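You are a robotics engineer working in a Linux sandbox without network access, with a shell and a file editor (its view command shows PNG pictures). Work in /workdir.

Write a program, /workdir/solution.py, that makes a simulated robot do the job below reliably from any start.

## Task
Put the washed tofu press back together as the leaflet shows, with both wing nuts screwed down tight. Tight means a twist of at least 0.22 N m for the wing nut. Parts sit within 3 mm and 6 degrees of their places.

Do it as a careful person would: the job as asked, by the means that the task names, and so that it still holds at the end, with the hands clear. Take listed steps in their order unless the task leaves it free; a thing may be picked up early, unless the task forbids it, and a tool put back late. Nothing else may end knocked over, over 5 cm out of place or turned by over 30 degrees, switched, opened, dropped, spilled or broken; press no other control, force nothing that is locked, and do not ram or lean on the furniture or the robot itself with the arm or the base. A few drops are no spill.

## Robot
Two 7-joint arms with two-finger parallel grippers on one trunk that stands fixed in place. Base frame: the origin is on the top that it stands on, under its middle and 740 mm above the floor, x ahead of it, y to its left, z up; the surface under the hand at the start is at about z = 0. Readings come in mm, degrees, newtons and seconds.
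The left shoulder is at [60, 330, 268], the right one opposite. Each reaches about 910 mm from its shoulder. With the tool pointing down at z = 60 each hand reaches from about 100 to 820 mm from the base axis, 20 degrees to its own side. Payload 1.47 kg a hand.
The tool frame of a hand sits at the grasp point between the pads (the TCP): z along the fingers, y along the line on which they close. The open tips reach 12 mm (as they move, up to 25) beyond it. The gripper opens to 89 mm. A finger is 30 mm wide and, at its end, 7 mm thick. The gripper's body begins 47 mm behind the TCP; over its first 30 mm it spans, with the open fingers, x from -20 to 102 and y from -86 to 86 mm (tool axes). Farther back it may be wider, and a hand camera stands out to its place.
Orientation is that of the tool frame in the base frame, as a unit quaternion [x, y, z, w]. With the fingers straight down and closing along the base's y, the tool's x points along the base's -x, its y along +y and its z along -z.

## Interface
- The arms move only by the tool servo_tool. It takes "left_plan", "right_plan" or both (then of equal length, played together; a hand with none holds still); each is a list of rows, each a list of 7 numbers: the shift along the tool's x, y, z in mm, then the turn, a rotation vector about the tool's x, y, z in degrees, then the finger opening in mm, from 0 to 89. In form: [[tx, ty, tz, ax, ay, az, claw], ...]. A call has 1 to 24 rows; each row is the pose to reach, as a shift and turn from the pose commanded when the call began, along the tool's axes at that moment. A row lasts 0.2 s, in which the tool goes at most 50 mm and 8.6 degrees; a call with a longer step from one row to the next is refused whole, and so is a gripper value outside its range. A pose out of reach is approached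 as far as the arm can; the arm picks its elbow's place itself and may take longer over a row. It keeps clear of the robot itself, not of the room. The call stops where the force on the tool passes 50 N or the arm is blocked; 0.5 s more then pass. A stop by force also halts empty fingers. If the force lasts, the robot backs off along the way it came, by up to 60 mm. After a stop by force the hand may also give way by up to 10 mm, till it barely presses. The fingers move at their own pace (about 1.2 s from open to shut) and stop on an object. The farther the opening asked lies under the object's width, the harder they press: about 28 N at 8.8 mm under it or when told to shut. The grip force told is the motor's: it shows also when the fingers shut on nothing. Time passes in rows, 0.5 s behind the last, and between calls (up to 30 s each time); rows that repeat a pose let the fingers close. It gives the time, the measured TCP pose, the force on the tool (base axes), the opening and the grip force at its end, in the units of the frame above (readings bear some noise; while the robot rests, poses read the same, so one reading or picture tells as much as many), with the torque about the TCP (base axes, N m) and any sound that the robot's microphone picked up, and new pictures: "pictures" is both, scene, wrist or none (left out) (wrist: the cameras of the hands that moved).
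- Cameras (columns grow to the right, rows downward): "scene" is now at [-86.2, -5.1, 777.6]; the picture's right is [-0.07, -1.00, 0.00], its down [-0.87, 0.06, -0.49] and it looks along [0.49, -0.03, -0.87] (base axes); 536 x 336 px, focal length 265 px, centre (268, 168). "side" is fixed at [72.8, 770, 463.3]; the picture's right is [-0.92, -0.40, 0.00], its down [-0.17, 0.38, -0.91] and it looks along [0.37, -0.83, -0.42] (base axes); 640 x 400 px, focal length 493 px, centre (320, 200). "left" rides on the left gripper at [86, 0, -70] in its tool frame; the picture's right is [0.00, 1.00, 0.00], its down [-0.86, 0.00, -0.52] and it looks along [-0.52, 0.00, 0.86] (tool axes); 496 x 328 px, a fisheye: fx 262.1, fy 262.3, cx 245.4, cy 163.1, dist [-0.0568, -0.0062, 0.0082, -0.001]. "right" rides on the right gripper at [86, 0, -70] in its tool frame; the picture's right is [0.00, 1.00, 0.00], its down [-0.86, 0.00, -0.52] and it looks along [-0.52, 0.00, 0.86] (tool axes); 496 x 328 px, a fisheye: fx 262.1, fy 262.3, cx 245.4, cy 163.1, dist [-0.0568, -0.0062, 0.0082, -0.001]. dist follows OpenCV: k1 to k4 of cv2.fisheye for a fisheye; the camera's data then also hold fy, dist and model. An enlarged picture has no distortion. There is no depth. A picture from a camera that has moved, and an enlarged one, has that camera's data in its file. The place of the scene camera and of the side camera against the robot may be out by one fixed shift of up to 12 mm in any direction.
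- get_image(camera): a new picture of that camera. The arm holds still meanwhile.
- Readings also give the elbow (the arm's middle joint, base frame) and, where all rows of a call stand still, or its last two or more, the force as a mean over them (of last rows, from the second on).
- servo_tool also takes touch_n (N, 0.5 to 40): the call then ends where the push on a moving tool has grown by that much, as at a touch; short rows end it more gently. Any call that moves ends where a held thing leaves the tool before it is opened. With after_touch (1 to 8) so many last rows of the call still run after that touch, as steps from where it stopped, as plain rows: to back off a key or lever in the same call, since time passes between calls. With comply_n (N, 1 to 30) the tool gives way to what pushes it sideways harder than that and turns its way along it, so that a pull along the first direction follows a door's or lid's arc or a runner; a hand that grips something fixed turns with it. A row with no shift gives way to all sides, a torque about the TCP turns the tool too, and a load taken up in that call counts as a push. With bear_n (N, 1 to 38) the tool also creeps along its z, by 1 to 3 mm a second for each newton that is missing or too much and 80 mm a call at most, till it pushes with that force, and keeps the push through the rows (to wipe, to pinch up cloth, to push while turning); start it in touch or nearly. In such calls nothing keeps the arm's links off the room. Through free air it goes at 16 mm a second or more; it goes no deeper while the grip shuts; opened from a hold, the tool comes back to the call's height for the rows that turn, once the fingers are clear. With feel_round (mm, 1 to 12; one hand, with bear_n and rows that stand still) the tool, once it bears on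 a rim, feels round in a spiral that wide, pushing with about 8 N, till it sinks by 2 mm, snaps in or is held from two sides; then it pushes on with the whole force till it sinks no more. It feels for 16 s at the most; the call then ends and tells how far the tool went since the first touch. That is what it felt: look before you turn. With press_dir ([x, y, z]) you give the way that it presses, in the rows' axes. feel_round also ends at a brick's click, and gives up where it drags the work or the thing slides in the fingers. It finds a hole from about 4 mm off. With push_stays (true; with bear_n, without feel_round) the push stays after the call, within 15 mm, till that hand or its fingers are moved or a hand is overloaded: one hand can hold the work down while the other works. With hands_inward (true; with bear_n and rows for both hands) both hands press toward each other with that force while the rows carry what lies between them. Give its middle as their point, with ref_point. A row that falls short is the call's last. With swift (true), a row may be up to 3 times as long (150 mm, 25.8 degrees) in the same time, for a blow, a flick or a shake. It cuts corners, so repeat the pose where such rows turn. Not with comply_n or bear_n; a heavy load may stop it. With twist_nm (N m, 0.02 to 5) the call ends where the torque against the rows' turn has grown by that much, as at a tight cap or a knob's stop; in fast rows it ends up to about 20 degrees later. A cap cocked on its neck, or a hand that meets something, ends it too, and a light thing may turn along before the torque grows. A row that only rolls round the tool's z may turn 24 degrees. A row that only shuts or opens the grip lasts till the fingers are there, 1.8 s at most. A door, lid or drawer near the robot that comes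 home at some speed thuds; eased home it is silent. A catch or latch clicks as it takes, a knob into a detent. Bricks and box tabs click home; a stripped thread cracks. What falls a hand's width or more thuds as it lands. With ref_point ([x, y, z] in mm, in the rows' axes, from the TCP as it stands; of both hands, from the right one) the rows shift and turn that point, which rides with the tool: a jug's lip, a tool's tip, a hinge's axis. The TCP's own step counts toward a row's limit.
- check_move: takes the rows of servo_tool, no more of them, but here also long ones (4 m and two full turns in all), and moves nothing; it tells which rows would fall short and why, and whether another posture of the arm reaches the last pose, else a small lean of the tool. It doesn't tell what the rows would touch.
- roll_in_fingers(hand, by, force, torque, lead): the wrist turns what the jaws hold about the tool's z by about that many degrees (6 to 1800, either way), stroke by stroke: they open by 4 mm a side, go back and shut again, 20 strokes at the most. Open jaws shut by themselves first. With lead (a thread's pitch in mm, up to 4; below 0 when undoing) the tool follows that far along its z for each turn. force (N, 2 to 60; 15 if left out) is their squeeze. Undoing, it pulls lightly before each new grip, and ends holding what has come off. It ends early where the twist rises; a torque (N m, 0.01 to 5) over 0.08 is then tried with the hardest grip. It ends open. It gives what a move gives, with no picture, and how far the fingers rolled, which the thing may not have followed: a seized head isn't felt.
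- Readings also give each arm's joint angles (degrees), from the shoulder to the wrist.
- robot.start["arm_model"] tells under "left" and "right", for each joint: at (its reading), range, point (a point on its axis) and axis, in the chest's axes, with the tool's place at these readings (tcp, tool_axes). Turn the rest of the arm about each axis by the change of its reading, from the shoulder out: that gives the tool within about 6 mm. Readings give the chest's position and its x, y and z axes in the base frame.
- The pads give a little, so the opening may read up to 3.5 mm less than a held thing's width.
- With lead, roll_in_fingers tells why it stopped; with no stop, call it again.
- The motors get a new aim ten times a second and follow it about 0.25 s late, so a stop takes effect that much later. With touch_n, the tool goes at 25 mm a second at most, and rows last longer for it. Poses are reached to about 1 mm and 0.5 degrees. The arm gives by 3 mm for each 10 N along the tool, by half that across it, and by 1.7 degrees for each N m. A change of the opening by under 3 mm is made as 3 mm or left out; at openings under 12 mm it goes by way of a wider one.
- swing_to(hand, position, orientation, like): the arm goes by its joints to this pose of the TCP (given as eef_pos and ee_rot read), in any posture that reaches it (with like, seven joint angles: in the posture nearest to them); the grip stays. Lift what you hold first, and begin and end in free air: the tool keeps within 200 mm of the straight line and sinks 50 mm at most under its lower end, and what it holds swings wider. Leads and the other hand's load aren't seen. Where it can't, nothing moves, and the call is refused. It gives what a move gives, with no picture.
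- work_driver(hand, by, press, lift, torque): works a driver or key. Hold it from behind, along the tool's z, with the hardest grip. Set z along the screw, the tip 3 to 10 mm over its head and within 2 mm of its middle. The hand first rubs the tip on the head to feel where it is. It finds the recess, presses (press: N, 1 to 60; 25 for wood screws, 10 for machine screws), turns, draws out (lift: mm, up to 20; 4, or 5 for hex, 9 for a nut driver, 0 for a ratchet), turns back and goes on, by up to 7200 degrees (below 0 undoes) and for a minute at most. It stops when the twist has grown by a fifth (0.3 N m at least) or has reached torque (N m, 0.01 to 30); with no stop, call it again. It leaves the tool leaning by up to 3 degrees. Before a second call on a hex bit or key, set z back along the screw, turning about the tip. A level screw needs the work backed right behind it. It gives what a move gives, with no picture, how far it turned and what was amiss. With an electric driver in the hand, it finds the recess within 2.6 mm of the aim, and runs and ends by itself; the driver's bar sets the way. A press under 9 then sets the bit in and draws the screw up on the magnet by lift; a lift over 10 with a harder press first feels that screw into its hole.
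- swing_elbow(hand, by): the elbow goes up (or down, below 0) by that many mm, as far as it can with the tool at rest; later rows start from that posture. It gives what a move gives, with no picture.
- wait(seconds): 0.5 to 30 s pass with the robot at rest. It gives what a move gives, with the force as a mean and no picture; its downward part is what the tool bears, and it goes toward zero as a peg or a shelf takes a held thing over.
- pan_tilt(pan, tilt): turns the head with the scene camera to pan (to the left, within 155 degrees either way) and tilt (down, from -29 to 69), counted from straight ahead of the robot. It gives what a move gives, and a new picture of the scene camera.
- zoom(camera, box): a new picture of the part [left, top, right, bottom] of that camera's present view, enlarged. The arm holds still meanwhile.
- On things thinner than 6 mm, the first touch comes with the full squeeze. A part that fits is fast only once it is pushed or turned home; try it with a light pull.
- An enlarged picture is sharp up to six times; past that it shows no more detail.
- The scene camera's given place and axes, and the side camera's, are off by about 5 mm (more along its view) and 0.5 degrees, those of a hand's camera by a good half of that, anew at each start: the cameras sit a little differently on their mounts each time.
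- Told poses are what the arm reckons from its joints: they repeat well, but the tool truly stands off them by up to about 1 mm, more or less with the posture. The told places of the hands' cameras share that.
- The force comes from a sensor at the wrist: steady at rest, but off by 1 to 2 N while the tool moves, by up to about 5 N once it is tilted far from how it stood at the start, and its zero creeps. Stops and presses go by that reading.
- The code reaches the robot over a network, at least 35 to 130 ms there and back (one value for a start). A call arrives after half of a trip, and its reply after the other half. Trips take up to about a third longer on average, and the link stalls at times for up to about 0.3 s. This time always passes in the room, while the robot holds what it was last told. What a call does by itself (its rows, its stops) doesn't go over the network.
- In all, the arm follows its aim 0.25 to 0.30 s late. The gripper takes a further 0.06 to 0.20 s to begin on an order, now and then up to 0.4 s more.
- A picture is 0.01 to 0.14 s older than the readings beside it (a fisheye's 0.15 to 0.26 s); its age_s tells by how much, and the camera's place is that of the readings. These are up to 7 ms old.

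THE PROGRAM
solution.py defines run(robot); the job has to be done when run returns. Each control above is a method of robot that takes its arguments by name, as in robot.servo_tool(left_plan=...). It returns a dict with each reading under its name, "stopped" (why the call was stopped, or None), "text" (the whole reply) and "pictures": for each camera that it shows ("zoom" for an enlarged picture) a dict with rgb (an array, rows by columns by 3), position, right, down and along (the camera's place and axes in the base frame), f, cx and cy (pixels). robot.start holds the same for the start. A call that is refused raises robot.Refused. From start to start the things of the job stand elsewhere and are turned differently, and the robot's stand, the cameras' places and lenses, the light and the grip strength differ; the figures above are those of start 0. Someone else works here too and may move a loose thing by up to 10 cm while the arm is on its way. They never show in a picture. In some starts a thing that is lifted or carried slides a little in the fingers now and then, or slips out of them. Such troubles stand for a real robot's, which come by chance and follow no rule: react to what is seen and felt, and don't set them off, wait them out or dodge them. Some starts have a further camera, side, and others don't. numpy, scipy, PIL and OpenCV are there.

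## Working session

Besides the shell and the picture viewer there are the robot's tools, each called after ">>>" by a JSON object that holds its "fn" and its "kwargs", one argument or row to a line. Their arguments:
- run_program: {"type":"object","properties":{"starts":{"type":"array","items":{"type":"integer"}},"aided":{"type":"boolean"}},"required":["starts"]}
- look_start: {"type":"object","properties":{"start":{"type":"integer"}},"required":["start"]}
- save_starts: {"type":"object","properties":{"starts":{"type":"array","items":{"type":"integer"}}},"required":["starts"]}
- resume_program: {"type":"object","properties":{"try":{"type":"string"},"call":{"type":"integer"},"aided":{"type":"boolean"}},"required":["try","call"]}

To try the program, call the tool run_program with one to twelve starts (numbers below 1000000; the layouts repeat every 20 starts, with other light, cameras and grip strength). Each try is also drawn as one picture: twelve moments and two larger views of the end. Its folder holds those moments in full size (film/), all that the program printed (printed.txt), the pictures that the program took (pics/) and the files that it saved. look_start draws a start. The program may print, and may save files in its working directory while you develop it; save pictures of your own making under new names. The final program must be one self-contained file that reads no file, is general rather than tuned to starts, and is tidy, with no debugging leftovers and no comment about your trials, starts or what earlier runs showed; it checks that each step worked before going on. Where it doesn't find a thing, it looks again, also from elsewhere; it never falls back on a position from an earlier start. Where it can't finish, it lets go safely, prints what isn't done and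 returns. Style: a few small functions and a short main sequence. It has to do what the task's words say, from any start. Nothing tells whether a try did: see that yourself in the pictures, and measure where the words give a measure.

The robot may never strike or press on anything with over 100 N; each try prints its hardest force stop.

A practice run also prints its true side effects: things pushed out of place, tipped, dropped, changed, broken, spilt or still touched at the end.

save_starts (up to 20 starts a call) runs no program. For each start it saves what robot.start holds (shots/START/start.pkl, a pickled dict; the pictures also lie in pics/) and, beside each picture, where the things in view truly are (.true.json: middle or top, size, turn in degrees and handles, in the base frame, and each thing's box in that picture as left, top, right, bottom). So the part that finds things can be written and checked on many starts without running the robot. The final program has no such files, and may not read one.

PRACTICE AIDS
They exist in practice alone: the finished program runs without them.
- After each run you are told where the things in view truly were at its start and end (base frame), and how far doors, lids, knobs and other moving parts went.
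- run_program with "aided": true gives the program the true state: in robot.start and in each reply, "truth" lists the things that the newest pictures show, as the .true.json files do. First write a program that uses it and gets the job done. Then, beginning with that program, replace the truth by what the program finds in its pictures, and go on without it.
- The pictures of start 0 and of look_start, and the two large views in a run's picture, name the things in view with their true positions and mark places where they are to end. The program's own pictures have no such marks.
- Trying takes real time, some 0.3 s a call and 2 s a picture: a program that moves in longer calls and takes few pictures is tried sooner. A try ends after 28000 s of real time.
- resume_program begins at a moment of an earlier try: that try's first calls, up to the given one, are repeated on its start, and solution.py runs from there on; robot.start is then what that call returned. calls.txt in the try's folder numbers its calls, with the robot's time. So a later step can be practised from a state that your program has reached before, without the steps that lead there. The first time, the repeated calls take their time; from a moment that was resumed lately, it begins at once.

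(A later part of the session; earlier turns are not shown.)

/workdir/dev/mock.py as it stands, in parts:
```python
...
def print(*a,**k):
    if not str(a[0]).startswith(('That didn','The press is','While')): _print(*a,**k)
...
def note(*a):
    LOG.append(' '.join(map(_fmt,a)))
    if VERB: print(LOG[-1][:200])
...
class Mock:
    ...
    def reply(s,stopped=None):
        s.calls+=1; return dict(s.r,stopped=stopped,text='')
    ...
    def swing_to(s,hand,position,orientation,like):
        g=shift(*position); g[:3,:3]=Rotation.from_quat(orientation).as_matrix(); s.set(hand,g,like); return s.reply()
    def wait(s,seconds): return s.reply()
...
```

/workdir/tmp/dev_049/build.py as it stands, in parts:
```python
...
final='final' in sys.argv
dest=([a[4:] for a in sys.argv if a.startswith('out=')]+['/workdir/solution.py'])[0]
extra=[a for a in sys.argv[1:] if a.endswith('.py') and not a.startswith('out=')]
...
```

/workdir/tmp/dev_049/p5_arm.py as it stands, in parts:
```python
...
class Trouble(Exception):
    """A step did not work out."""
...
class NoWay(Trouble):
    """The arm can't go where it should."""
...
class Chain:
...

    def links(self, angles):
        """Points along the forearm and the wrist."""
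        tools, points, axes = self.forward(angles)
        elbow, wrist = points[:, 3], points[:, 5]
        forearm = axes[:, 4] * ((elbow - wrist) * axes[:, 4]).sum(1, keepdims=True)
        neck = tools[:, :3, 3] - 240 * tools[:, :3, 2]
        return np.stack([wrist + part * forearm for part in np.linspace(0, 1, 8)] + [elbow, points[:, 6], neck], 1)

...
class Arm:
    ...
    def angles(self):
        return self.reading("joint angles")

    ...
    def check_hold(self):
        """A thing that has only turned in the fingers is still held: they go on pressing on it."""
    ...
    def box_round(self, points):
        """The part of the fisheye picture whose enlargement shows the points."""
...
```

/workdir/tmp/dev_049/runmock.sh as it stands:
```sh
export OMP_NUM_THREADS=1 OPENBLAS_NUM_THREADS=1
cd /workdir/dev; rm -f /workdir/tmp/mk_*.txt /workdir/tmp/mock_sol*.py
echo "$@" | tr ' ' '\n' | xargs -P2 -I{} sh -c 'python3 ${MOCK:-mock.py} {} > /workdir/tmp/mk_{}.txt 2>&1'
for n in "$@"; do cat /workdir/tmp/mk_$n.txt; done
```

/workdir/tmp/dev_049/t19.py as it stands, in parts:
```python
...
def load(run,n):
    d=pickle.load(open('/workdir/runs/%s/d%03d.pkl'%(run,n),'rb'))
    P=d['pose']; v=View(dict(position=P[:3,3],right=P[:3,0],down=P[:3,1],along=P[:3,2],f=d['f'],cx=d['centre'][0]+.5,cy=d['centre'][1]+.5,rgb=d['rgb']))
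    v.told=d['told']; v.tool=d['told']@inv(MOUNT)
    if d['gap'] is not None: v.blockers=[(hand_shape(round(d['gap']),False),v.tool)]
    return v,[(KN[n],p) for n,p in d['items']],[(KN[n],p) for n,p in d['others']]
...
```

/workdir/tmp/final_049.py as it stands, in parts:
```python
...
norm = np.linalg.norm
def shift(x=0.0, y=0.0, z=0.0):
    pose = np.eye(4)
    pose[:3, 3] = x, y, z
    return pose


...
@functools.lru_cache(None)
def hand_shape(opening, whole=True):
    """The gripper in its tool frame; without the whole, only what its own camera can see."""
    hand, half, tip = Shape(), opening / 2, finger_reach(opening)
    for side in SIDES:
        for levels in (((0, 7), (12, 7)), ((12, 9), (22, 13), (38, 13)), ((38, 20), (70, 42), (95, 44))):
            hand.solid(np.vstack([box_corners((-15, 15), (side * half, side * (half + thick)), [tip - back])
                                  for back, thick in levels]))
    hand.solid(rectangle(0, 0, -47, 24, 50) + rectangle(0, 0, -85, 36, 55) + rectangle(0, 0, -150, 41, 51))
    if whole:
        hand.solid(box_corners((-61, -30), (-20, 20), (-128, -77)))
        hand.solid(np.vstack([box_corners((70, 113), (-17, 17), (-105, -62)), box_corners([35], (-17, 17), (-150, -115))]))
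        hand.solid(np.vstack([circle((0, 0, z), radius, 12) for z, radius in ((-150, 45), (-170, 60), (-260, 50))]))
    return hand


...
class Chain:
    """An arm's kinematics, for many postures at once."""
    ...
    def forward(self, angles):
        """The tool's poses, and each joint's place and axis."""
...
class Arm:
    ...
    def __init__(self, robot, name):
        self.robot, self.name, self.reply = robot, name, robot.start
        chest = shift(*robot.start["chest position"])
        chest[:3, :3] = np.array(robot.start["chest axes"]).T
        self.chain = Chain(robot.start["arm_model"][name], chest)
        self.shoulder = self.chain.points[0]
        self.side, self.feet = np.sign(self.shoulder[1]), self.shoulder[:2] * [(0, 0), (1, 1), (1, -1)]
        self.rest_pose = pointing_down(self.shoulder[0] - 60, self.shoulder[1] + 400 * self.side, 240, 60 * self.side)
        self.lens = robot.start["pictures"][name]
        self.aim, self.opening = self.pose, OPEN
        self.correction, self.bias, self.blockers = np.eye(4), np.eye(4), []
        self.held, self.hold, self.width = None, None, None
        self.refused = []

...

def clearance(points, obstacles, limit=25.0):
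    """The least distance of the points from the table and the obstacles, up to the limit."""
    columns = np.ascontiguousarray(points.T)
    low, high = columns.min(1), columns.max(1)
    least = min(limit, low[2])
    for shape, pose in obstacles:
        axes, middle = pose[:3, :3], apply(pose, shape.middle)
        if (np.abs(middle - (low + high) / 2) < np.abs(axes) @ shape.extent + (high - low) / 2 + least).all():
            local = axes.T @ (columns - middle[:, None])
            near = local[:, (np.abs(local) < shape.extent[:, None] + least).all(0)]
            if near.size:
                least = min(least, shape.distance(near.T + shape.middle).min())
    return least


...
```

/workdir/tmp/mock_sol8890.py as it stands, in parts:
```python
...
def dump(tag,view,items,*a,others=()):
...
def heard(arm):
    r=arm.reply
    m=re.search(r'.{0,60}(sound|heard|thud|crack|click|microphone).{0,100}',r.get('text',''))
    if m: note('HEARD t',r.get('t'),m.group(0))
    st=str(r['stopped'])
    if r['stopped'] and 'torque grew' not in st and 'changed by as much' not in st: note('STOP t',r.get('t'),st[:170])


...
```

View /workdir/tmp/m1.png

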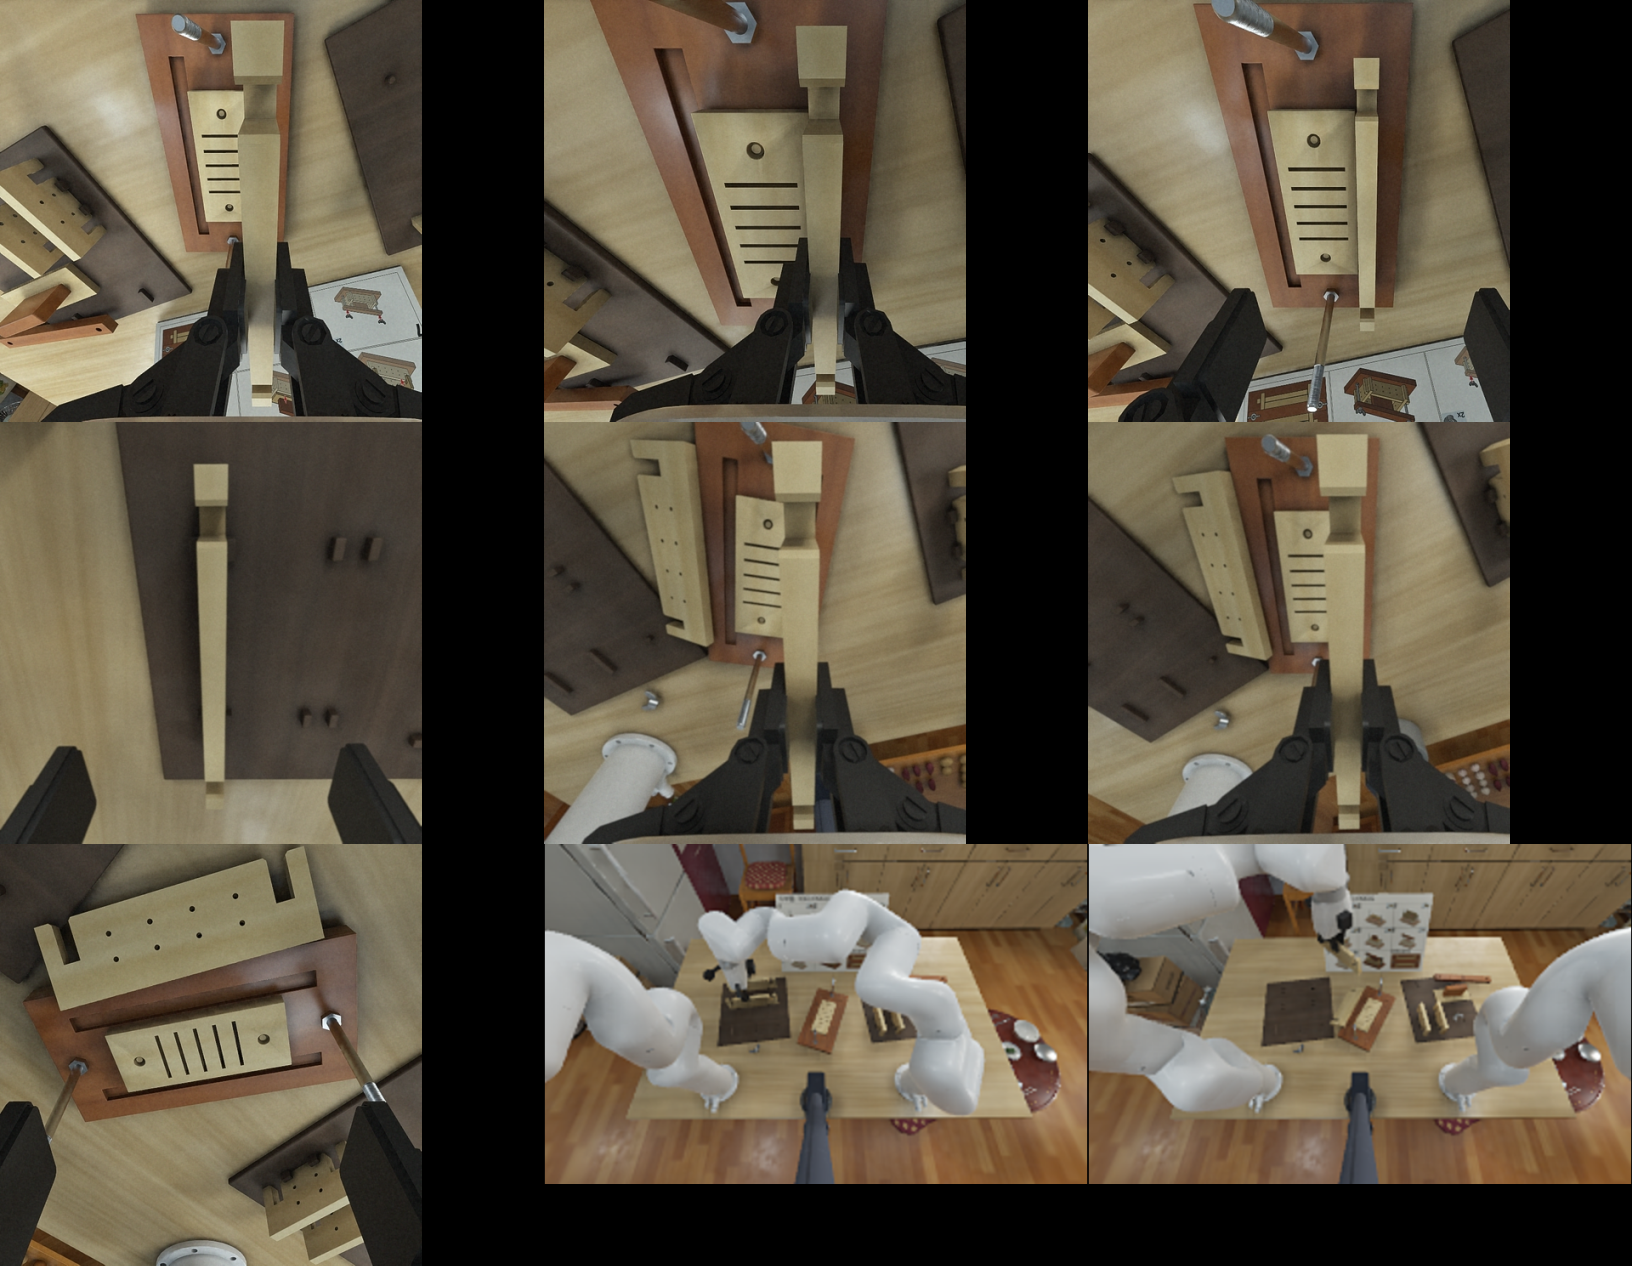

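```bash
cd /workdir; cat > solution.py <<'E'
def run(robot):
    for k in robot.start:
        if any(w in k for w in ("eef_pos", "ee_rot", "joint", "gap", "_force")) or k in ("t", "stopped", "text"):
            print(k, robot.start[k])
    robot.get_image(camera="scene")
E
echo ok
```

```text
ok
```

>>> {"fn": "resume_program", "kwargs": {
  "try": "049_start118",
  "call": 163
}}

```text
start 118: the program ran to its end; ended at 214 s after 1 calls; force stops 0; side effects: none; picture: runs/050_start118/film.png
truly, at the start (base frame, mm): tofu press base middle [297.0, -31.0, 68.0], turned -18.0 degrees; slotted floor middle [259.0, 275.0, 22.0], turned -83.0 degrees; long side wall middle [363.0, 248.0, 38.0], turned -83.0 degrees; short end wall middle [283.0, -237.0, 36.0], turned 6.0 degrees; long side wall middle [443.0, 258.0, 38.0], turned -83.0 degrees; short end wall middle [290.0, -302.0, 36.0], turned 6.0 degrees; pressing lid middle [404.0, -375.0, 41.0], turned -84.0 degrees; cross bar middle [484.0, -435.0, 19.0], turned -90.0 degrees; wing nut middle [177.0, 219.0, 9.0], turned 135.0 degrees; wing nut middle [304.0, -378.0, 17.0], turned -64.0 degrees; first tofu press board middle [348.0, 246.0, 9.0], turned -83.0 degrees; tofu press leaflet middle [631.0, -62.0, 133.0], turned -90.0 degrees; second tofu press board middle [358.0, -325.0, 9.0], turned -84.0 degrees
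truly, at the end (base frame, mm): tofu press base middle [297.0, -31.0, 68.0], turned -18.0 degrees; slotted floor middle [297.0, -31.0, 30.0], turned -19.0 degrees; long side wall middle [309.0, 4.0, 49.0], turned -19.0 degrees; short end wall middle [283.0, -237.0, 36.0], turned 6.0 degrees; long side wall middle [443.0, 258.0, 38.0], turned -83.0 degrees; short end wall middle [290.0, -302.0, 36.0], turned 6.0 degrees; pressing lid middle [404.0, -375.0, 41.0], turned -84.0 degrees; cross bar middle [484.0, -435.0, 19.0], turned -90.0 degrees; wing nut middle [177.0, 219.0, 9.0], turned 135.0 degrees; wing nut middle [304.0, -378.0, 17.0], turned -64.0 degrees; first tofu press board middle [348.0, 246.0, 9.0], turned -83.0 degrees; tofu press leaflet middle [631.0, -62.0, 133.0], turned -90.0 degrees; second tofu press board middle [358.0, -325.0, 9.0], turned -84.0 degrees
stopped None
text t: 213.9
left_eef_pos: [0.6, 729.7, 240.4]
left_ee_rot: [0.866, 0.5, -0.001, -0.001]
left_force: [0.0, -0.1, -0.2]
left_mean force: [0.01, -0.08, -0.15]
left_wrist_torque: [0.02, -0.01, 0.0]
left_finger_gap: 88.8
left_finger_force: 0.0
left_joint angles: [-94.8, -13.0, -3.3, 128.6, -0.9, 64.3, -37.6]
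left_elbow: [58.0, 314.8, 565.0]
right_eef_pos: [307.6, 4.1, 159.1]
right_ee_rot: [0.161, 0.987, -0.001, -0.001]
right_force: [-0.2, 0.5, 0.2]
right_mean force: [-0.38, 0.34, 0.19]
right_wrist_torque: [-0.09, -0.03, 0.01]
right_finger_gap: 88.8
right_finger_force: 0.1
right_joint angles: [50.2, -5.0, 3.2, 134.5, 0.4, 50.5, -108.4]
right_elbow: [75.0, -308.0, 564.0]
chest position: [-0.1, -0.1, 267.9]
chest axes: [[1.0, 0.0, 0.0], [0.0, 1.0, 0.0], [0.0, 0.0, 1.0]]
head pan, tilt: [0.1, 62.0]
t 213.9
left_eef_pos [0.6, 729.7, 240.4]
left_ee_rot [0.866, 0.5, -0.001, -0.001]
left_force [0.0, -0.1, -0.2]
left_finger_gap 88.8
left_finger_force 0.0
left_joint angles [-94.8, -13.0, -3.3, 128.6, -0.9, 64.3, -37.6]
right_eef_pos [307.6, 4.1, 159.1]
right_ee_rot [0.161, 0.987, -0.001, -0.001]
right_force [-0.2, 0.5, 0.2]
right_finger_gap 88.8
right_finger_force 0.1
right_joint angles [50.2, -5.0, 3.2, 134.5, 0.4, 50.5, -108.4]
```

>>> {"fn": "resume_program", "kwargs": {
  "try": "049_start118",
  "call": 165
}}

```text
start 118: the program ran to its end; ended at 220 s after 1 calls; force stops 0; side effects: none; picture: runs/051_start118/film.png
truly, at the start (base frame, mm): tofu press base middle [297.0, -31.0, 68.0], turned -18.0 degrees; slotted floor middle [259.0, 275.0, 22.0], turned -83.0 degrees; long side wall middle [363.0, 248.0, 38.0], turned -83.0 degrees; short end wall middle [283.0, -237.0, 36.0], turned 6.0 degrees; long side wall middle [443.0, 258.0, 38.0], turned -83.0 degrees; short end wall middle [290.0, -302.0, 36.0], turned 6.0 degrees; pressing lid middle [404.0, -375.0, 41.0], turned -84.0 degrees; cross bar middle [484.0, -435.0, 19.0], turned -90.0 degrees; wing nut middle [177.0, 219.0, 9.0], turned 135.0 degrees; wing nut middle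 [304.0, -378.0, 17.0], turned -64.0 degrees; first tofu press board middle [348.0, 246.0, 9.0], turned -83.0 degrees; tofu press leaflet middle [631.0, -62.0, 133.0], turned -90.0 degrees; second tofu press board middle [358.0, -325.0, 9.0], turned -84.0 degrees
truly, at the end (base frame, mm): tofu press base middle [330.0, -15.0, 71.0], turned -36.0 degrees; slotted floor middle [330.0, -15.0, 33.0], turned -36.0 degrees; long side wall middle [401.0, 85.0, 12.0], turned -35.0 degrees; short end wall middle [283.0, -237.0, 36.0], turned 6.0 degrees; long side wall middle [443.0, 258.0, 38.0], turned -83.0 degrees; short end wall middle [290.0, -302.0, 36.0], turned 6.0 degrees; pressing lid middle [404.0, -375.0, 41.0], turned -84.0 degrees; cross bar middle [484.0, -435.0, 19.0], turned -90.0 degrees; wing nut middle [177.0, 219.0, 9.0], turned 135.0 degrees; wing nut middle [304.0, -378.0, 17.0], turned -64.0 degrees
stopped None
text t: 219.6
left_eef_pos: [0.6, 729.8, 240.4]
left_ee_rot: [0.866, 0.5, -0.001, -0.001]
left_force: [0.1, 0.0, -0.1]
left_wrist_torque: [0.02, -0.01, 0.01]
left_finger_gap: 88.8
left_finger_force: 0.1
left_joint angles: [-94.8, -13.0, -3.3, 128.6, -0.9, 64.3, -37.6]
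left_elbow: [58.0, 314.9, 565.0]
right_eef_pos: [-1.0, -730.0, 240.5]
right_ee_rot: [0.866, -0.5, 0.001, 0.0]
right_force: [-0.4, 0.6, 0.3]
right_wrist_torque: [-0.11, -0.05, 0.01]
right_finger_gap: 88.8
right_finger_force: 0.1
right_joint angles: [-94.7, -12.9, -3.7, 128.5, -0.8, 64.3, -37.9]
right_elbow: [57.9, -315.0, 565.0]
chest position: [-0.1, -0.1, 267.9]
chest axes: [[1.0, -0.0001, 0.0], [0.0001, 1.0, 0.0], [0.0, 0.0, 1.0]]
head pan, tilt: [0.1, 62.0]
t 219.6
left_eef_pos [0.6, 729.8, 240.4]
left_ee_rot [0.866, 0.5, -0.001, -0.001]
left_force [0.1, 0.0, -0.1]
left_finger_gap 88.8
left_finger_force 0.1
left_joint angles [-94.8, -13.0, -3.3, 128.6, -0.9, 64.3, -37.6]
right_eef_pos [-1.0, -730.0, 240.5]
right_ee_rot [0.866, -0.5, 0.001, 0.0]
right_force [-0.4, 0.6, 0.3]
right_finger_gap 88.8
right_finger_force 0.1
right_joint angles [-94.7, -12.9, -3.7, 128.5, -0.8, 64.3, -37.9]
```

```bash
cd /workdir; cp tmp/final_049.py solution.py
```

```text
(no output)
```

```bash
cd /workdir
python3 - <<'E'
import re
src=open('/workdir/tmp/final_049.py').read()
head=src[:src.index('def run(robot):')]
open('/workdir/tmp/head049.py','w').write(head)
import pickle,numpy as np
ns={}; exec(head,ns)
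class R: start=pickle.load(open('/workdir/shots/18/start.pkl','rb'))
arm=ns['Arm'](R,'right')
a=np.array([50.2,-5.0,3.2,134.5,0.4,50.5,-108.4]); b=np.array([-94.7,-12.9,-3.7,128.5,-0.8,64.3,-37.9])
P=arm.chain.forward(np.linspace(a,b,30))[0]
p=P[:,:3,3]; u=(p[-1]-p[0])/np.linalg.norm(p[-1]-p[0]); d=p-p[0]; off=np.linalg.norm(d-np.outer(d@u,u),axis=1)
base=ns['upright'](297,-31,0,-18); hand=ns['hand_shape'](89)
for k in range(0,12): 
    pts=ns['apply'](P[k],hand.skin)
    print(k,p[k].round(0),'off %.0f'%off[k],'low %.0f'%pts[:,2].min(),'clear %.0f'%ns['clearance'](pts,[(ns['BASE'],base)],60), 'sagged %.0f'%ns['clearance'](pts-(0,0,min(50,10*k)),[(ns['BASE'],base)],60))
print('max off',off.max())
E
cat tmp/head049.py > solution.py; cat >> solution.py <<'E'

def run(robot):
    import pickle
    model = pickle.loads(MODEL)
    chest = shift(*robot.start["chest position"])
    chain = Chain(model["right"], chest)
    a = np.array(robot.start["right_joint angles"]); b = np.array([-94.7, -12.9, -3.7, 128.5, -0.8, 64.3, -37.9])
    def go(q):
        pose = chain.forward(q[None])[0][0]
        t0 = robot.wait(seconds=0.5)["t"]
        try:
            r = robot.swing_to(hand="right", position=pose[:3, 3].tolist(), like=q.tolist(), orientation=Rotation.from_matrix(pose[:3, :3]).as_quat().tolist())
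            print("to", q.round(0), "took %.2f" % (r["t"] - t0), r["stopped"], r["right_joint angles"], [l for l in r["text"].split("\n") if not l.startswith(("left", "right", "chest", "head", "t:"))])
        except robot.Refused as e:
            print("refused", q.round(0), e)
    go((a + b) / 2); go(b)
    up = a.copy(); up[1] -= 5; up[3] -= 25; up[5] += 20
    print(chain.forward(up[None])[0][0][:3, 3])
    robot.get_image(camera="scene")
E
python3 - <<'E'
import pickle
m=pickle.load(open('/workdir/shots/18/start.pkl','rb'))['arm_model']
s=open('/workdir/solution.py').read().replace('def run(robot):','MODEL = %r\ndef run(robot):'%pickle.dumps(m))
open('/workdir/solution.py','w').write(s)
E
```

```text
0 [308.   4. 160.] off 0 low 148 clear 60 sagged 60
1 [337. -20. 163.] off 37 low 151 clear 60 sagged 60
2 [364. -47. 165.] off 72 low 153 clear 42 sagged 42
3 [389. -76. 168.] off 106 low 156 clear 26 sagged 26
4 [ 411. -107.  171.] off 138 low 159 clear 35 sagged 35
5 [ 430. -140.  174.] off 168 low 162 clear 60 sagged 50
6 [ 445. -175.  176.] off 196 low 164 clear 60 sagged 53
7 [ 458. -210.  179.] off 221 low 167 clear 60 sagged 56
8 [ 467. -247.  182.] off 244 low 170 clear 60 sagged 60
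9 [ 472. -285.  185.] off 264 low 173 clear 60 sagged 60
10 [ 474. -323.  188.] off 280 low 175 clear 60 sagged 60
11 [ 473. -361.  190.] off 294 low 178 clear 60 sagged 60
max off 313.484387072721
```

>>> {"fn": "resume_program", "kwargs": {
  "try": "049_start118",
  "call": 163
}}

```text
start 118: the program ran to its end; ended at 221 s after 5 calls; force stops 0; side effects: none; picture: runs/052_start118/film.png
truly, at the start (base frame, mm): tofu press base middle [297.0, -31.0, 68.0], turned -18.0 degrees; slotted floor middle [259.0, 275.0, 22.0], turned -83.0 degrees; long side wall middle [363.0, 248.0, 38.0], turned -83.0 degrees; short end wall middle [283.0, -237.0, 36.0], turned 6.0 degrees; long side wall middle [443.0, 258.0, 38.0], turned -83.0 degrees; short end wall middle [290.0, -302.0, 36.0], turned 6.0 degrees; pressing lid middle [404.0, -375.0, 41.0], turned -84.0 degrees; cross bar middle [484.0, -435.0, 19.0], turned -90.0 degrees; wing nut middle [177.0, 219.0, 9.0], turned 135.0 degrees; wing nut middle [304.0, -378.0, 17.0], turned -64.0 degrees; first tofu press board middle [348.0, 246.0, 9.0], turned -83.0 degrees; tofu press leaflet middle [631.0, -62.0, 133.0], turned -90.0 degrees; second tofu press board middle [358.0, -325.0, 9.0], turned -84.0 degrees
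truly, at the end (base frame, mm): tofu press base middle [297.0, -31.0, 68.0], turned -18.0 degrees; slotted floor middle [297.0, -31.0, 30.0], turned -19.0 degrees; long side wall middle [309.0, 4.0, 49.0], turned -19.0 degrees; short end wall middle [283.0, -237.0, 36.0], turned 6.0 degrees; long side wall middle [443.0, 258.0, 38.0], turned -83.0 degrees; short end wall middle [290.0, -302.0, 36.0], turned 6.0 degrees; pressing lid middle [404.0, -375.0, 41.0], turned -84.0 degrees; cross bar middle [484.0, -435.0, 19.0], turned -90.0 degrees; wing nut middle [177.0, 219.0, 9.0], turned 135.0 degrees; wing nut middle [304.0, -378.0, 17.0], turned -64.0 degrees
to [-22.  -9.  -0. 132.  -0.  57. -73.] took 2.20 None [-21.2, -9.1, -1.4, 131.6, -0.3, 57.4, -73.2] []
to [-95. -13.  -4. 128.  -1.  64. -38.] took 2.30 None [-91.6, -12.9, -6.6, 128.4, -1.6, 64.6, -37.2] []
[338.0387638   47.62276884 355.48538684]
```

```bash
cd /workdir; cp solution.py tmp/probe1.py; cp tmp/final_049.py solution.py
```

```text
(no output)
```

```bash
cd /workdir; cat dev/debug.py | head -90; grep -n "def swing" -A18 dev/p5_arm.py; for d in runs/*; do if [ -f $d/log.txt ]; then echo -n "$(basename $d) "; fi; done; echo; f=$(ls -d runs/*/log.txt | tail -1); echo $f; grep -n -i -B1 "swing" $f | head -20 | cut -c1-260
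```

```text
import pickle, sys
np.set_printoptions(suppress=True,linewidth=200,precision=2)
_log=open('log.txt','w'); _n=[0]
def _fmt(a):
    if isinstance(a,np.ndarray): return '['+' '.join('%.2f'%v if abs(v)<20 else '%.0f'%v for v in a.ravel())+']'
    if isinstance(a,float): return '%.2f'%a
    return str(a)
def note(*a): print(*map(_fmt,a),file=_log,flush=True)
def dump(tag,view,items,*a,others=()):
    _n[0]+=1
    note('#%d'%_n[0],tag,*a)
    im=view.rgb[...,::-1].astype(np.uint8).copy()
    for shape,pose in items:
        p,w=view.visible_edges(shape,pose,others)
        if not len(p): continue
        px,n,o,st=view.match_edges(apply(pose,p),w@pose[:3,:3].T,2.5)
        for q,oo,s in zip(px.round().astype(int),o,st): im[q[1],q[0]]=(0,220,0) if s>3 and abs(oo)<1 else (0,0,255)
    cv2.imwrite('d%03d.png'%_n[0],im)
    pickle.dump(dict(rgb=view.rgb.astype(np.uint8),told=view.told,pose=view.pose,f=view.f,centre=view.centre,gap=getattr(view,'gap',None),items=[(s.name,p) for s,p in items],others=[(s.name,p) for s,p in others]),open('d%03d.pkl'%_n[0],'wb'))
_s=[0]
def save(cell,tag=''):
    _s[0]+=1
    t=max(a.reply.get('t',0) for a in cell.arms)
    note('SAVED state%d'%_s[0],tag,'t',t)
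    pickle.dump([(t.kind.name, t.pose, t.seat) for t in cell.things] + [a.correction for a in cell.arms]+[cell.head_correction], open("state%d.pkl"%_s[0], "wb"))
import re
def heard(arm):
    r=arm.reply
    m=re.search(r'.{0,60}(sound|heard|thud|crack|click|microphone).{0,100}',r.get('text',''))
    if m: note('HEARD t',r.get('t'),m.group(0))
    st=str(r['stopped'])
    if r['stopped'] and 'torque grew' not in st and 'changed by as much' not in st: note('STOP t',r.get('t'),st[:170])
219:    def swing(self, goal, angles):
220-        """Goes by the joints; where the robot refuses, the way is taken in halves."""
221-        try:
222-            self.reply = self.robot.swing_to(hand=self.name, position=goal[:3, 3].tolist(), like=angles.tolist(),
223-                                             orientation=Rotation.from_matrix(goal[:3, :3]).as_quat().tolist())
224-        except self.robot.Refused as refusal:
225-            note("swing refused", self.angles, angles)  #D
226-            if np.abs(angles - self.angles)[:6].max() < 25:
227-                raise NoWay(f"the {self.name} arm finds no way: {refusal}") from None
228-            middle = (self.angles + angles) / 2
229-            self.swing(self.chain.forward(middle[None])[0][0], middle)
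230-            self.swing(goal, angles)
231-        self.aim = self.pose
232-        heard(self)  #D
233-        self.check_hold()
234-        if self.reply["stopped"]:
235-            raise Trouble(f"the {self.name} arm was held up: {self.reply['stopped']}")
236-
237-    def box_round(self, points):
009_start0 010_start0 011_start0 012_start0 013_start0 014_start0 015_start0 016_start0 017_start0 018_start0 019_start0 020_start0 021_start1 021_start15 021_start2 022_start10 022_start12 022_start15 022_start2 022_start3 022_start5 022_start7 022_start8 023_start2 024_start8 025_start8 026_start8 027_start2 028_start1 028_start12 028_start14 028_start15 028_start16 028_start17 028_start2 028_start5 029_start15 030_start20 030_start22 030_start24 030_start26 030_start29 030_start31 030_start33 030_start35 030_start38 030_start39 030_start41 030_start43 031_start0 032_start40 032_start42 032_start44 032_start45 032_start46 032_start47 032_start48 032_start50 032_start52 032_start55 032_start57 032_start62 033_start60 033_start61 033_start63 033_start65 033_start66 033_start69 033_start71 033_start72 033_start73 033_start76 033_start78 033_start79 040_start85 046_start102 
runs/046_start102/log.txt
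```

```bash
cd /workdir/dev; python3 - <<'E'
s=open('p5_arm.py').read()
a=s.index('    def swing(self, goal, angles):'); b=s.index('    def box_round(self, points):')
new='''    def joint_move(self, goal, angles):
        """Tells whether the robot found a way."""
        _q, _t = self.angles, self.robot.wait(seconds=0.5)["t"]  #D
        try:
            self.reply = self.robot.swing_to(hand=self.name, position=goal[:3, 3].tolist(), like=angles.tolist(),
                                             orientation=Rotation.from_matrix(goal[:3, :3]).as_quat().tolist())
        except self.robot.Refused:
            note("swing refused", self.angles, angles)  #D
            return False
        self.aim = self.pose
        note("SWING", self.name, "%.1f" % _t, "%.2f" % (self.reply["t"] - _t), *["%.1f" % v for v in (*_q, *angles, *self.angles)])  #D
        heard(self)  #D
        self.check_hold()
        if self.reply["stopped"]:
            raise Trouble(f"the {self.name} arm was held up: {self.reply['stopped']}")
        return True

    def swing(self, goal, angles):
        """Goes by the joints; where the robot refuses, the way is taken in halves.

        A wide arc is taken in pieces: for the whole, the robot would pick a way of its own, blind to the room.
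        """
        for halt in self.chain.halts(self.angles, angles):
            self.joint_move(self.chain.forward(halt[None])[0][0], halt)
        if not self.joint_move(goal, angles):
            if np.abs(angles - self.angles)[:6].max() < 25:
                raise NoWay(f"the {self.name} arm finds no way")
            middle = (self.angles + angles) / 2
            self.swing(self.chain.forward(middle[None])[0][0], middle)
            self.swing(goal, angles)

'''
s=s[:a]+new+s[b:]
old='''    def links(self, angles):
'''
new='''    def halts(self, start, end):
        """Postures that cut the way by the joints into pieces, on each of which the tool goes nearly straight."""
        path = self.forward(np.linspace(start, end, 13))[0][:, :3, 3]
        bow = path - np.linspace(path[0], path[-1], 13)
        pieces = int(np.sqrt(max(norm(bow, axis=1).max() / 100, -bow[:, 2].min() / 25))) + 1
        return np.linspace(start, end, pieces + 1)[1:-1]

    def links(self, angles):
'''
assert s.count(old)==1
s=s.replace(old,new)
open('p5_arm.py','w').write(s)
E
cat build.py; python3 build.py final out=/workdir/tmp/cand050.py; diff ../tmp/final_049.py ../tmp/cand050.py; python3 build.py; grep -c "#D" ../solution.py; timeout 300 bash runmock.sh 18 11; cd /workdir/dev; python3 build.py
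```

```text
import re,sys
final='final' in sys.argv
dest=([a[4:] for a in sys.argv if a.startswith('out=')]+['/workdir/solution.py'])[0]
extra=[a for a in sys.argv[1:] if a.endswith('.py') and not a.startswith('out=')]
import glob
files=sorted(glob.glob('/workdir/dev/p[0-9]_*.py'))+([] if final else ['/workdir/dev/debug.py','/workdir/dev/tr.py']+extra)
out=[]
for f in files:
    s=open(f).read()
    s=re.sub(r'^from (p\d_\w+|tr) import \*\n','',s,flags=re.M)
    if final: s=re.sub(r'^.*#D\n','',s,flags=re.M)
    out.append(s.strip('\n'))
open(dest,'w').write('\n\n\n'.join(out)+'\n')
747a748,754
>     def halts(self, start, end):
>         """Postures that cut the way by the joints into pieces, on each of which the tool goes nearly straight."""
>         path = self.forward(np.linspace(start, end, 13))[0][:, :3, 3]
>         bow = path - np.linspace(path[0], path[-1], 13)
>         pieces = int(np.sqrt(max(norm(bow, axis=1).max() / 100, -bow[:, 2].min() / 25))) + 1
>         return np.linspace(start, end, pieces + 1)[1:-1]
> 
917,918c924,925
<     def swing(self, goal, angles):
<         """Goes by the joints; where the robot refuses, the way is taken in halves."""
---
>     def joint_move(self, goal, angles):
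>         """Tells whether the robot found a way."""
922,927c929,930
<         except self.robot.Refused as refusal:
<             if np.abs(angles - self.angles)[:6].max() < 25:
<                 raise NoWay(f"the {self.name} arm finds no way: {refusal}") from None
<             middle = (self.angles + angles) / 2
<             self.swing(self.chain.forward(middle[None])[0][0], middle)
<             self.swing(goal, angles)
---
>         except self.robot.Refused:
>             return False
931a935,949
>         return True
> 
>     def swing(self, goal, angles):
>         """Goes by the joints; where the robot refuses, the way is taken in halves.
> 
>         A wide arc is taken in pieces: for the whole, the robot would pick a way of its own, blind to the room.
>         """
>         for halt in self.chain.halts(self.angles, angles):
>             self.joint_move(self.chain.forward(halt[None])[0][0], halt)
>         if not self.joint_move(goal, angles):
>             if np.abs(angles - self.angles)[:6].max() < 25:
>                 raise NoWay(f"the {self.name} arm finds no way")
>             middle = (self.angles + angles) / 2
>             self.swing(self.chain.forward(middle[None])[0][0], middle)
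>             self.swing(goal, angles)
43
18 cpu 70 calls 484 slr:r8 lol:r4 lol:l3 shl:l7 shl:l8 lid:r4 crr:r4 wit:l16 wit:r8 wit:r3 wit:r4 wit:r15 wit:r6 wit:r6
11 cpu 62 calls 471 slr:l12 lol:l4 lol:l4 shl:l8 shl:l7 lid:r4 crr:r3 wit:l21 wit:r6 wit:r3 wit:r4 wit:r13 wit:r4 wit:r4
```

>>> {"fn": "run_program", "kwargs": {
  "starts": [118,111,109,102,141,145]
}}

```text
start 118: the program ran to its end; ended at 1595 s after 1230 calls; force stops 0; side effects: none; picture: runs/053_start118/film.png
truly, at the start (base frame, mm): tofu press base middle [297.0, -31.0, 68.0], turned -18.0 degrees; slotted floor middle [259.0, 275.0, 22.0], turned -83.0 degrees; long side wall middle [363.0, 248.0, 38.0], turned -83.0 degrees; short end wall middle [283.0, -237.0, 36.0], turned 6.0 degrees; long side wall middle [443.0, 258.0, 38.0], turned -83.0 degrees; short end wall middle [290.0, -302.0, 36.0], turned 6.0 degrees; pressing lid middle [404.0, -375.0, 41.0], turned -84.0 degrees; cross bar middle [484.0, -435.0, 19.0], turned -90.0 degrees; wing nut middle [177.0, 219.0, 9.0], turned 135.0 degrees; wing nut middle [304.0, -378.0, 17.0], turned -64.0 degrees; first tofu press board middle [348.0, 246.0, 9.0], turned -83.0 degrees; tofu press leaflet middle [631.0, -62.0, 133.0], turned -90.0 degrees; second tofu press board middle [358.0, -325.0, 9.0], turned -84.0 degrees
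truly, at the end (base frame, mm): tofu press base middle [295.0, -30.0, 68.0], turned -20.0 degrees; slotted floor middle [295.0, -30.0, 30.0], turned -20.0 degrees; long side wall middle [308.0, 5.0, 49.0], turned -20.0 degrees; short end wall middle [366.0, -55.0, 52.0], turned 70.0 degrees; long side wall middle [282.0, -64.0, 49.0], turned -20.0 degrees; short end wall middle [223.0, -3.0, 52.0], turned -110.0 degrees; pressing lid middle [295.0, -29.0, 69.0], turned -20.0 degrees; cross bar middle [295.0, -29.0, 110.0], turned -20.0 degrees; wing nut middle [197.0, 6.0, 129.0], turned -121.0 degrees; wing nut middle [393.0, -65.0, 129.0], turned 72.0 degrees
The press is together and both wing nuts are tight.

start 111: the program ran to its end; ended at 2056 s after 1522 calls; force stops 0; side effects: none; picture: runs/053_start111/film.png
truly, at the start (base frame, mm): tofu press base middle [345.0, 61.0, 68.0], turned -98.0 degrees; slotted floor middle [219.0, 465.0, 17.0], turned -163.0 degrees; long side wall middle [371.0, 395.0, 38.0], turned -89.0 degrees; short end wall middle [295.0, -140.0, 36.0], turned 0.0 degrees; long side wall middle [451.0, 397.0, 38.0], turned -89.0 degrees; short end wall middle [295.0, -205.0, 36.0], turned 0.0 degrees; pressing lid middle [416.0, -338.0, 41.0], turned -38.0 degrees; cross bar middle [474.0, -137.0, 21.0], turned 99.0 degrees; wing nut middle [201.0, 331.0, 8.0], turned -120.0 degrees; wing nut middle [283.0, -359.0, 17.0], turned 124.0 degrees; tofu press leaflet middle [635.0, 60.0, 133.0], turned -90.0 degrees; first tofu press board middle [356.0, 395.0, 9.0], turned -89.0 degrees; second tofu press board middle [360.0, -235.0, 9.0], turned -90.0 degrees
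truly, at the end (base frame, mm): tofu press base middle [345.0, 61.0, 68.0], turned -98.0 degrees; slotted floor middle [345.0, 61.0, 30.0], turned 82.0 degrees; long side wall middle [382.0, 56.0, 49.0], turned -98.0 degrees; short end wall middle [334.0, -14.0, 52.0], turned -8.0 degrees; long side wall middle [309.0, 66.0, 49.0], turned -98.0 degrees; short end wall middle [356.0, 137.0, 52.0], turned -8.0 degrees; pressing lid middle [346.0, 62.0, 69.0], turned 82.0 degrees; cross bar middle [345.0, 62.0, 110.0], turned 82.0 degrees; wing nut middle [360.0, 164.0, 129.0], turned 70.0 degrees; wing nut middle [330.0, -42.0, 129.0], turned 132.0 degrees
The press is together and both wing nuts are tight.

start 109: the program ran to its end; ended at 1556 s after 1152 calls; force stops 0; side effects: none; picture: runs/053_start109/film.png
truly, at the start (base frame, mm): tofu press base middle [256.0, 57.0, 68.0], turned 104.0 degrees; slotted floor middle [254.0, 307.0, 21.0], turned 61.0 degrees; long side wall middle [367.0, 382.0, 38.0], turned -85.0 degrees; short end wall middle [284.0, -157.0, 36.0], turned 3.0 degrees; long side wall middle [447.0, 389.0, 38.0], turned -85.0 degrees; short end wall middle [287.0, -222.0, 36.0], turned 3.0 degrees; pressing lid middle [363.0, -374.0, 41.0], turned -70.0 degrees; cross bar middle [466.0, -242.0, 24.0], turned -87.0 degrees; wing nut middle [213.0, 402.0, 17.0], turned 100.0 degrees; wing nut middle [150.0, -141.0, 9.0], turned -81.0 degrees; tofu press leaflet middle [619.0, 89.0, 133.0], turned -90.0 degrees; first tofu press board middle [352.0, 381.0, 9.0], turned -85.0 degrees; second tofu press board middle [354.0, -248.0, 9.0], turned -87.0 degrees
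truly, at the end (base frame, mm): tofu press base middle [255.0, 57.0, 68.0], turned 103.0 degrees; slotted floor middle [256.0, 57.0, 30.0], turned -76.0 degrees; long side wall middle [291.0, 65.0, 49.0], turned 103.0 degrees; short end wall middle [273.0, -17.0, 52.0], turned 13.0 degrees; long side wall middle [219.0, 48.0, 49.0], turned -76.0 degrees; short end wall middle [237.0, 130.0, 52.0], turned 13.0 degrees; pressing lid middle [256.0, 57.0, 69.0], turned 103.0 degrees; cross bar middle [256.0, 58.0, 110.0], turned -77.0 degrees; wing nut middle [231.0, 158.0, 129.0], turned 14.0 degrees; wing nut middle [279.0, -44.0, 129.0], turned 3.0 degrees
The press is together and both wing nuts are tight.

start 102: the program ran to its end; ended at 1637 s after 1253 calls; force stops 0; side effects: none; picture: runs/053_start102/film.png
truly, at the start (base frame, mm): tofu press base middle [297.0, -13.0, 68.0], turned 158.0 degrees; slotted floor middle [246.0, 369.0, 19.0], turned -98.0 degrees; long side wall middle [338.0, 267.0, 38.0], turned -87.0 degrees; short end wall middle [220.0, -220.0, 36.0], turned 13.0 degrees; long side wall middle [418.0, 271.0, 38.0], turned -87.0 degrees; short end wall middle [234.0, -284.0, 36.0], turned 13.0 degrees; pressing lid middle [342.0, -368.0, 41.0], turned 113.0 degrees; cross bar middle [413.0, -274.0, 24.0], turned -77.0 degrees; wing nut middle [57.0, 227.0, 9.0], turned -156.0 degrees; wing nut middle [226.0, -350.0, 17.0], turned -30.0 degrees; tofu press leaflet middle [585.0, 10.0, 133.0], turned -90.0 degrees; second tofu press board middle [304.0, -298.0, 9.0], turned -77.0 degrees; first tofu press board middle [323.0, 266.0, 9.0], turned -87.0 degrees
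truly, at the end (base frame, mm): tofu press base middle [292.0, -20.0, 68.0], turned 160.0 degrees; slotted floor middle [292.0, -20.0, 30.0], turned 160.0 degrees; long side wall middle [304.0, 14.0, 49.0], turned -20.0 degrees; short end wall middle [363.0, -46.0, 52.0], turned 70.0 degrees; long side wall middle [279.0, -55.0, 49.0], turned -20.0 degrees; short end wall middle [220.0, 6.0, 52.0], turned 70.0 degrees; pressing lid middle [292.0, -19.0, 69.0], turned 160.0 degrees; cross bar middle [292.0, -19.0, 110.0], turned -20.0 degrees; wing nut middle [194.0, 16.0, 129.0], turned -8.0 degrees; wing nut middle [389.0, -56.0, 129.0], turned 24.0 degrees
The press is together and both wing nuts are tight.

start 141: the program ran to its end; ended at 1978 s after 1468 calls; force stops 0; side effects: none; picture: runs/053_start141/film.png
truly, at the start (base frame, mm): tofu press base middle [289.0, 123.0, 68.0], turned -8.0 degrees; slotted floor middle [197.0, 496.0, 14.0], turned 169.0 degrees; long side wall middle [371.0, 396.0, 38.0], turned -96.0 degrees; short end wall middle [256.0, -146.0, 36.0], turned 10.0 degrees; long side wall middle [451.0, 388.0, 38.0], turned -96.0 degrees; short end wall middle [267.0, -210.0, 36.0], turned 10.0 degrees; pressing lid middle [353.0, -338.0, 41.0], turned -68.0 degrees; cross bar middle [407.0, -102.0, 20.0], turned 130.0 degrees; wing nut middle [200.0, 403.0, 9.0], turned -27.0 degrees; wing nut middle [264.0, -361.0, 17.0], turned 5.0 degrees; first tofu press board middle [357.0, 398.0, 9.0], turned -96.0 degrees; tofu press leaflet middle [630.0, 45.0, 133.0], turned -90.0 degrees; second tofu press board middle [336.0, -228.0, 9.0], turned -80.0 degrees
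truly, at the end (base frame, mm): tofu press base middle [287.0, 122.0, 68.0], turned -9.0 degrees; slotted floor middle [288.0, 122.0, 30.0], turned 171.0 degrees; long side wall middle [292.0, 159.0, 49.0], turned 171.0 degrees; short end wall middle [362.0, 111.0, 52.0], turned 81.0 degrees; long side wall middle [281.0, 86.0, 49.0], turned 171.0 degrees; short end wall middle [212.0, 134.0, 52.0], turned -99.0 degrees; pressing lid middle [288.0, 123.0, 69.0], turned -9.0 degrees; cross bar middle [288.0, 123.0, 110.0], turned 171.0 degrees; wing nut middle [184.0, 138.0, 129.0], turned 67.0 degrees; wing nut middle [390.0, 106.0, 129.0], turned -2.0 degrees
The press is together and both wing nuts are tight.

start 145: the program ran to its end; ended at 1571 s after 1213 calls; force stops 0; side effects: none; picture: runs/053_start145/film.png
truly, at the start (base frame, mm): tofu press base middle [269.0, 76.0, 68.0], turned 173.0 degrees; slotted floor middle [269.0, 491.0, 16.0], turned -91.0 degrees; long side wall middle [385.0, 360.0, 38.0], turned -87.0 degrees; short end wall middle [240.0, -192.0, 36.0], turned 13.0 degrees; long side wall middle [465.0, 365.0, 38.0], turned -87.0 degrees; short end wall middle [254.0, -256.0, 36.0], turned 13.0 degrees; pressing lid middle [378.0, -352.0, 41.0], turned 90.0 degrees; cross bar middle [434.0, -245.0, 24.0], turned -77.0 degrees; wing nut middle [79.0, 231.0, 9.0], turned -3.0 degrees; wing nut middle [248.0, -336.0, 17.0], turned -172.0 degrees; tofu press leaflet middle [634.0, 30.0, 133.0], turned -90.0 degrees; first tofu press board middle [370.0, 359.0, 9.0], turned -87.0 degrees; second tofu press board middle [325.0, -270.0, 9.0], turned -77.0 degrees
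truly, at the end (base frame, mm): tofu press base middle [269.0, 76.0, 68.0], turned 173.0 degrees; slotted floor middle [269.0, 75.0, 30.0], turned 172.0 degrees; long side wall middle [274.0, 112.0, 49.0], turned -7.0 degrees; short end wall middle [344.0, 66.0, 52.0], turned 83.0 degrees; long side wall middle [264.0, 39.0, 49.0], turned 173.0 degrees; short end wall middle [194.0, 86.0, 52.0], turned -98.0 degrees; pressing lid middle [269.0, 76.0, 69.0], turned 173.0 degrees; cross bar middle [269.0, 76.0, 110.0], turned -7.0 degrees; wing nut middle [372.0, 62.0, 129.0], turned -1.0 degrees; wing nut middle [166.0, 89.0, 129.0], turned 60.0 degrees
The press is together and both wing nuts are tight.
```

```bash
cd /workdir; cat > tmp/sw.py <<'E'
import glob,pickle,numpy as np
np.set_printoptions(suppress=True,linewidth=200,precision=0)
src=open('/workdir/tmp/cand050.py').read(); ns={}; exec(src,ns)
class R: start=pickle.load(open('/workdir/shots/18/start.pkl','rb'))
arms={n:ns['Arm'](R,n) for n in ('left','right')}
rows=[]
for f in sorted(glob.glob('/workdir/runs/053_*/log.txt')):
    for l in open(f):
        if l.startswith('SWING'):
            w=l.split(); v=np.array(w[2:],float); q,like,e=v[2:9],v[9:16],v[16:23]
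            P=arms[w[1]].chain.forward(np.linspace(q,e,13))[0][:,:3,3]
            bow=np.linalg.norm(P-np.linspace(P[0],P[-1],13),axis=1).max()
            rows.append((f.split('/')[3],w[1],v[0],v[1],np.abs(e-q),np.abs(e-like).max(),bow,np.linalg.norm(np.diff(P,axis=0),axis=1).sum(),P[0],P[-1],q,e,like))
        elif 'refused' in l or l.startswith(('STOP','HEARD','TROUBLE')): print(f.split('/')[3],l[:170].rstrip())
print(len(rows),'swings; max bow %.0f'%max(r[6] for r in rows),'; posture off like >8:',sum(r[5]>8 for r in rows))
import matplotlib; matplotlib.use('Agg'); import matplotlib.pyplot as plt
fig,ax=plt.subplots(1,3,figsize=(15,5))
ax[0].plot([r[4].max() for r in rows],[r[3] for r in rows],'.'); ax[0].set_xlabel('max joint change')
ax[1].plot([r[7] for r in rows],[r[3] for r in rows],'.'); ax[1].set_xlabel('path mm')
ax[2].plot([r[6] for r in rows],[r[5] for r in rows],'.'); ax[2].set_xlabel('bow'); ax[2].set_ylabel('off like')
plt.savefig('/workdir/tmp/m2.png',dpi=80)
pickle.dump(rows,open('/workdir/tmp/sw.pkl','wb'))
E
python3 tmp/sw.py; grep -ih "tight\|wrench\|torque" runs/053_start118/log.txt | tail -8 | cut -c1-250
```

```text
053_start102 STOP t 265.20 stopped in row 2 (right hand): it sank and bears again, or is held from two sides; the commanded pose is now the measured one
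053_start109 STOP t 508.40 stopped in row 2 (right hand): it sank and bears again, or is held from two sides; the commanded pose is now the measured one
053_start111 STOP t 1509.70 stopped in row 1 (left hand): the held thing left the tool; the commanded pose is now the measured one
053_start118 swing refused [-44 -47 34 167 29 58 118] [-77 15.82 49 122 21 102 -150]
053_start118 STOP t 610.10 stopped in row 9 (right hand): the held thing left the tool; the commanded pose is now the measured one
053_start118 STOP t 969.10 stopped in row 7 (right hand): the held thing left the tool; the commanded pose is now the measured one
053_start141 refused out of reach
053_start141 swing refused [-100 -70 62 164 49 77 86] [-107 -82 59 168 65 91 71]
053_start141 refused the left arm finds no way
053_start141 STOP t 748.30 stopped in row 2 (left hand): it sank and bears again, or is held from two sides; the commanded pose is now the measured one
669 swings; max bow 120 ; posture off like >8: 26
left_wrist_torque: [0.02, -0.04, 0.01]Traceback (most recent call last):
  File "/workdir/tmp/sw.py", line 16, in <module>
    import matplotlib; matplotlib.use('Agg'); import matplotlib.pyplot as plt
    ^^^^^^^^^^^^^^^^^
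ModuleNotFoundError: No module named 'matplotlib'
```

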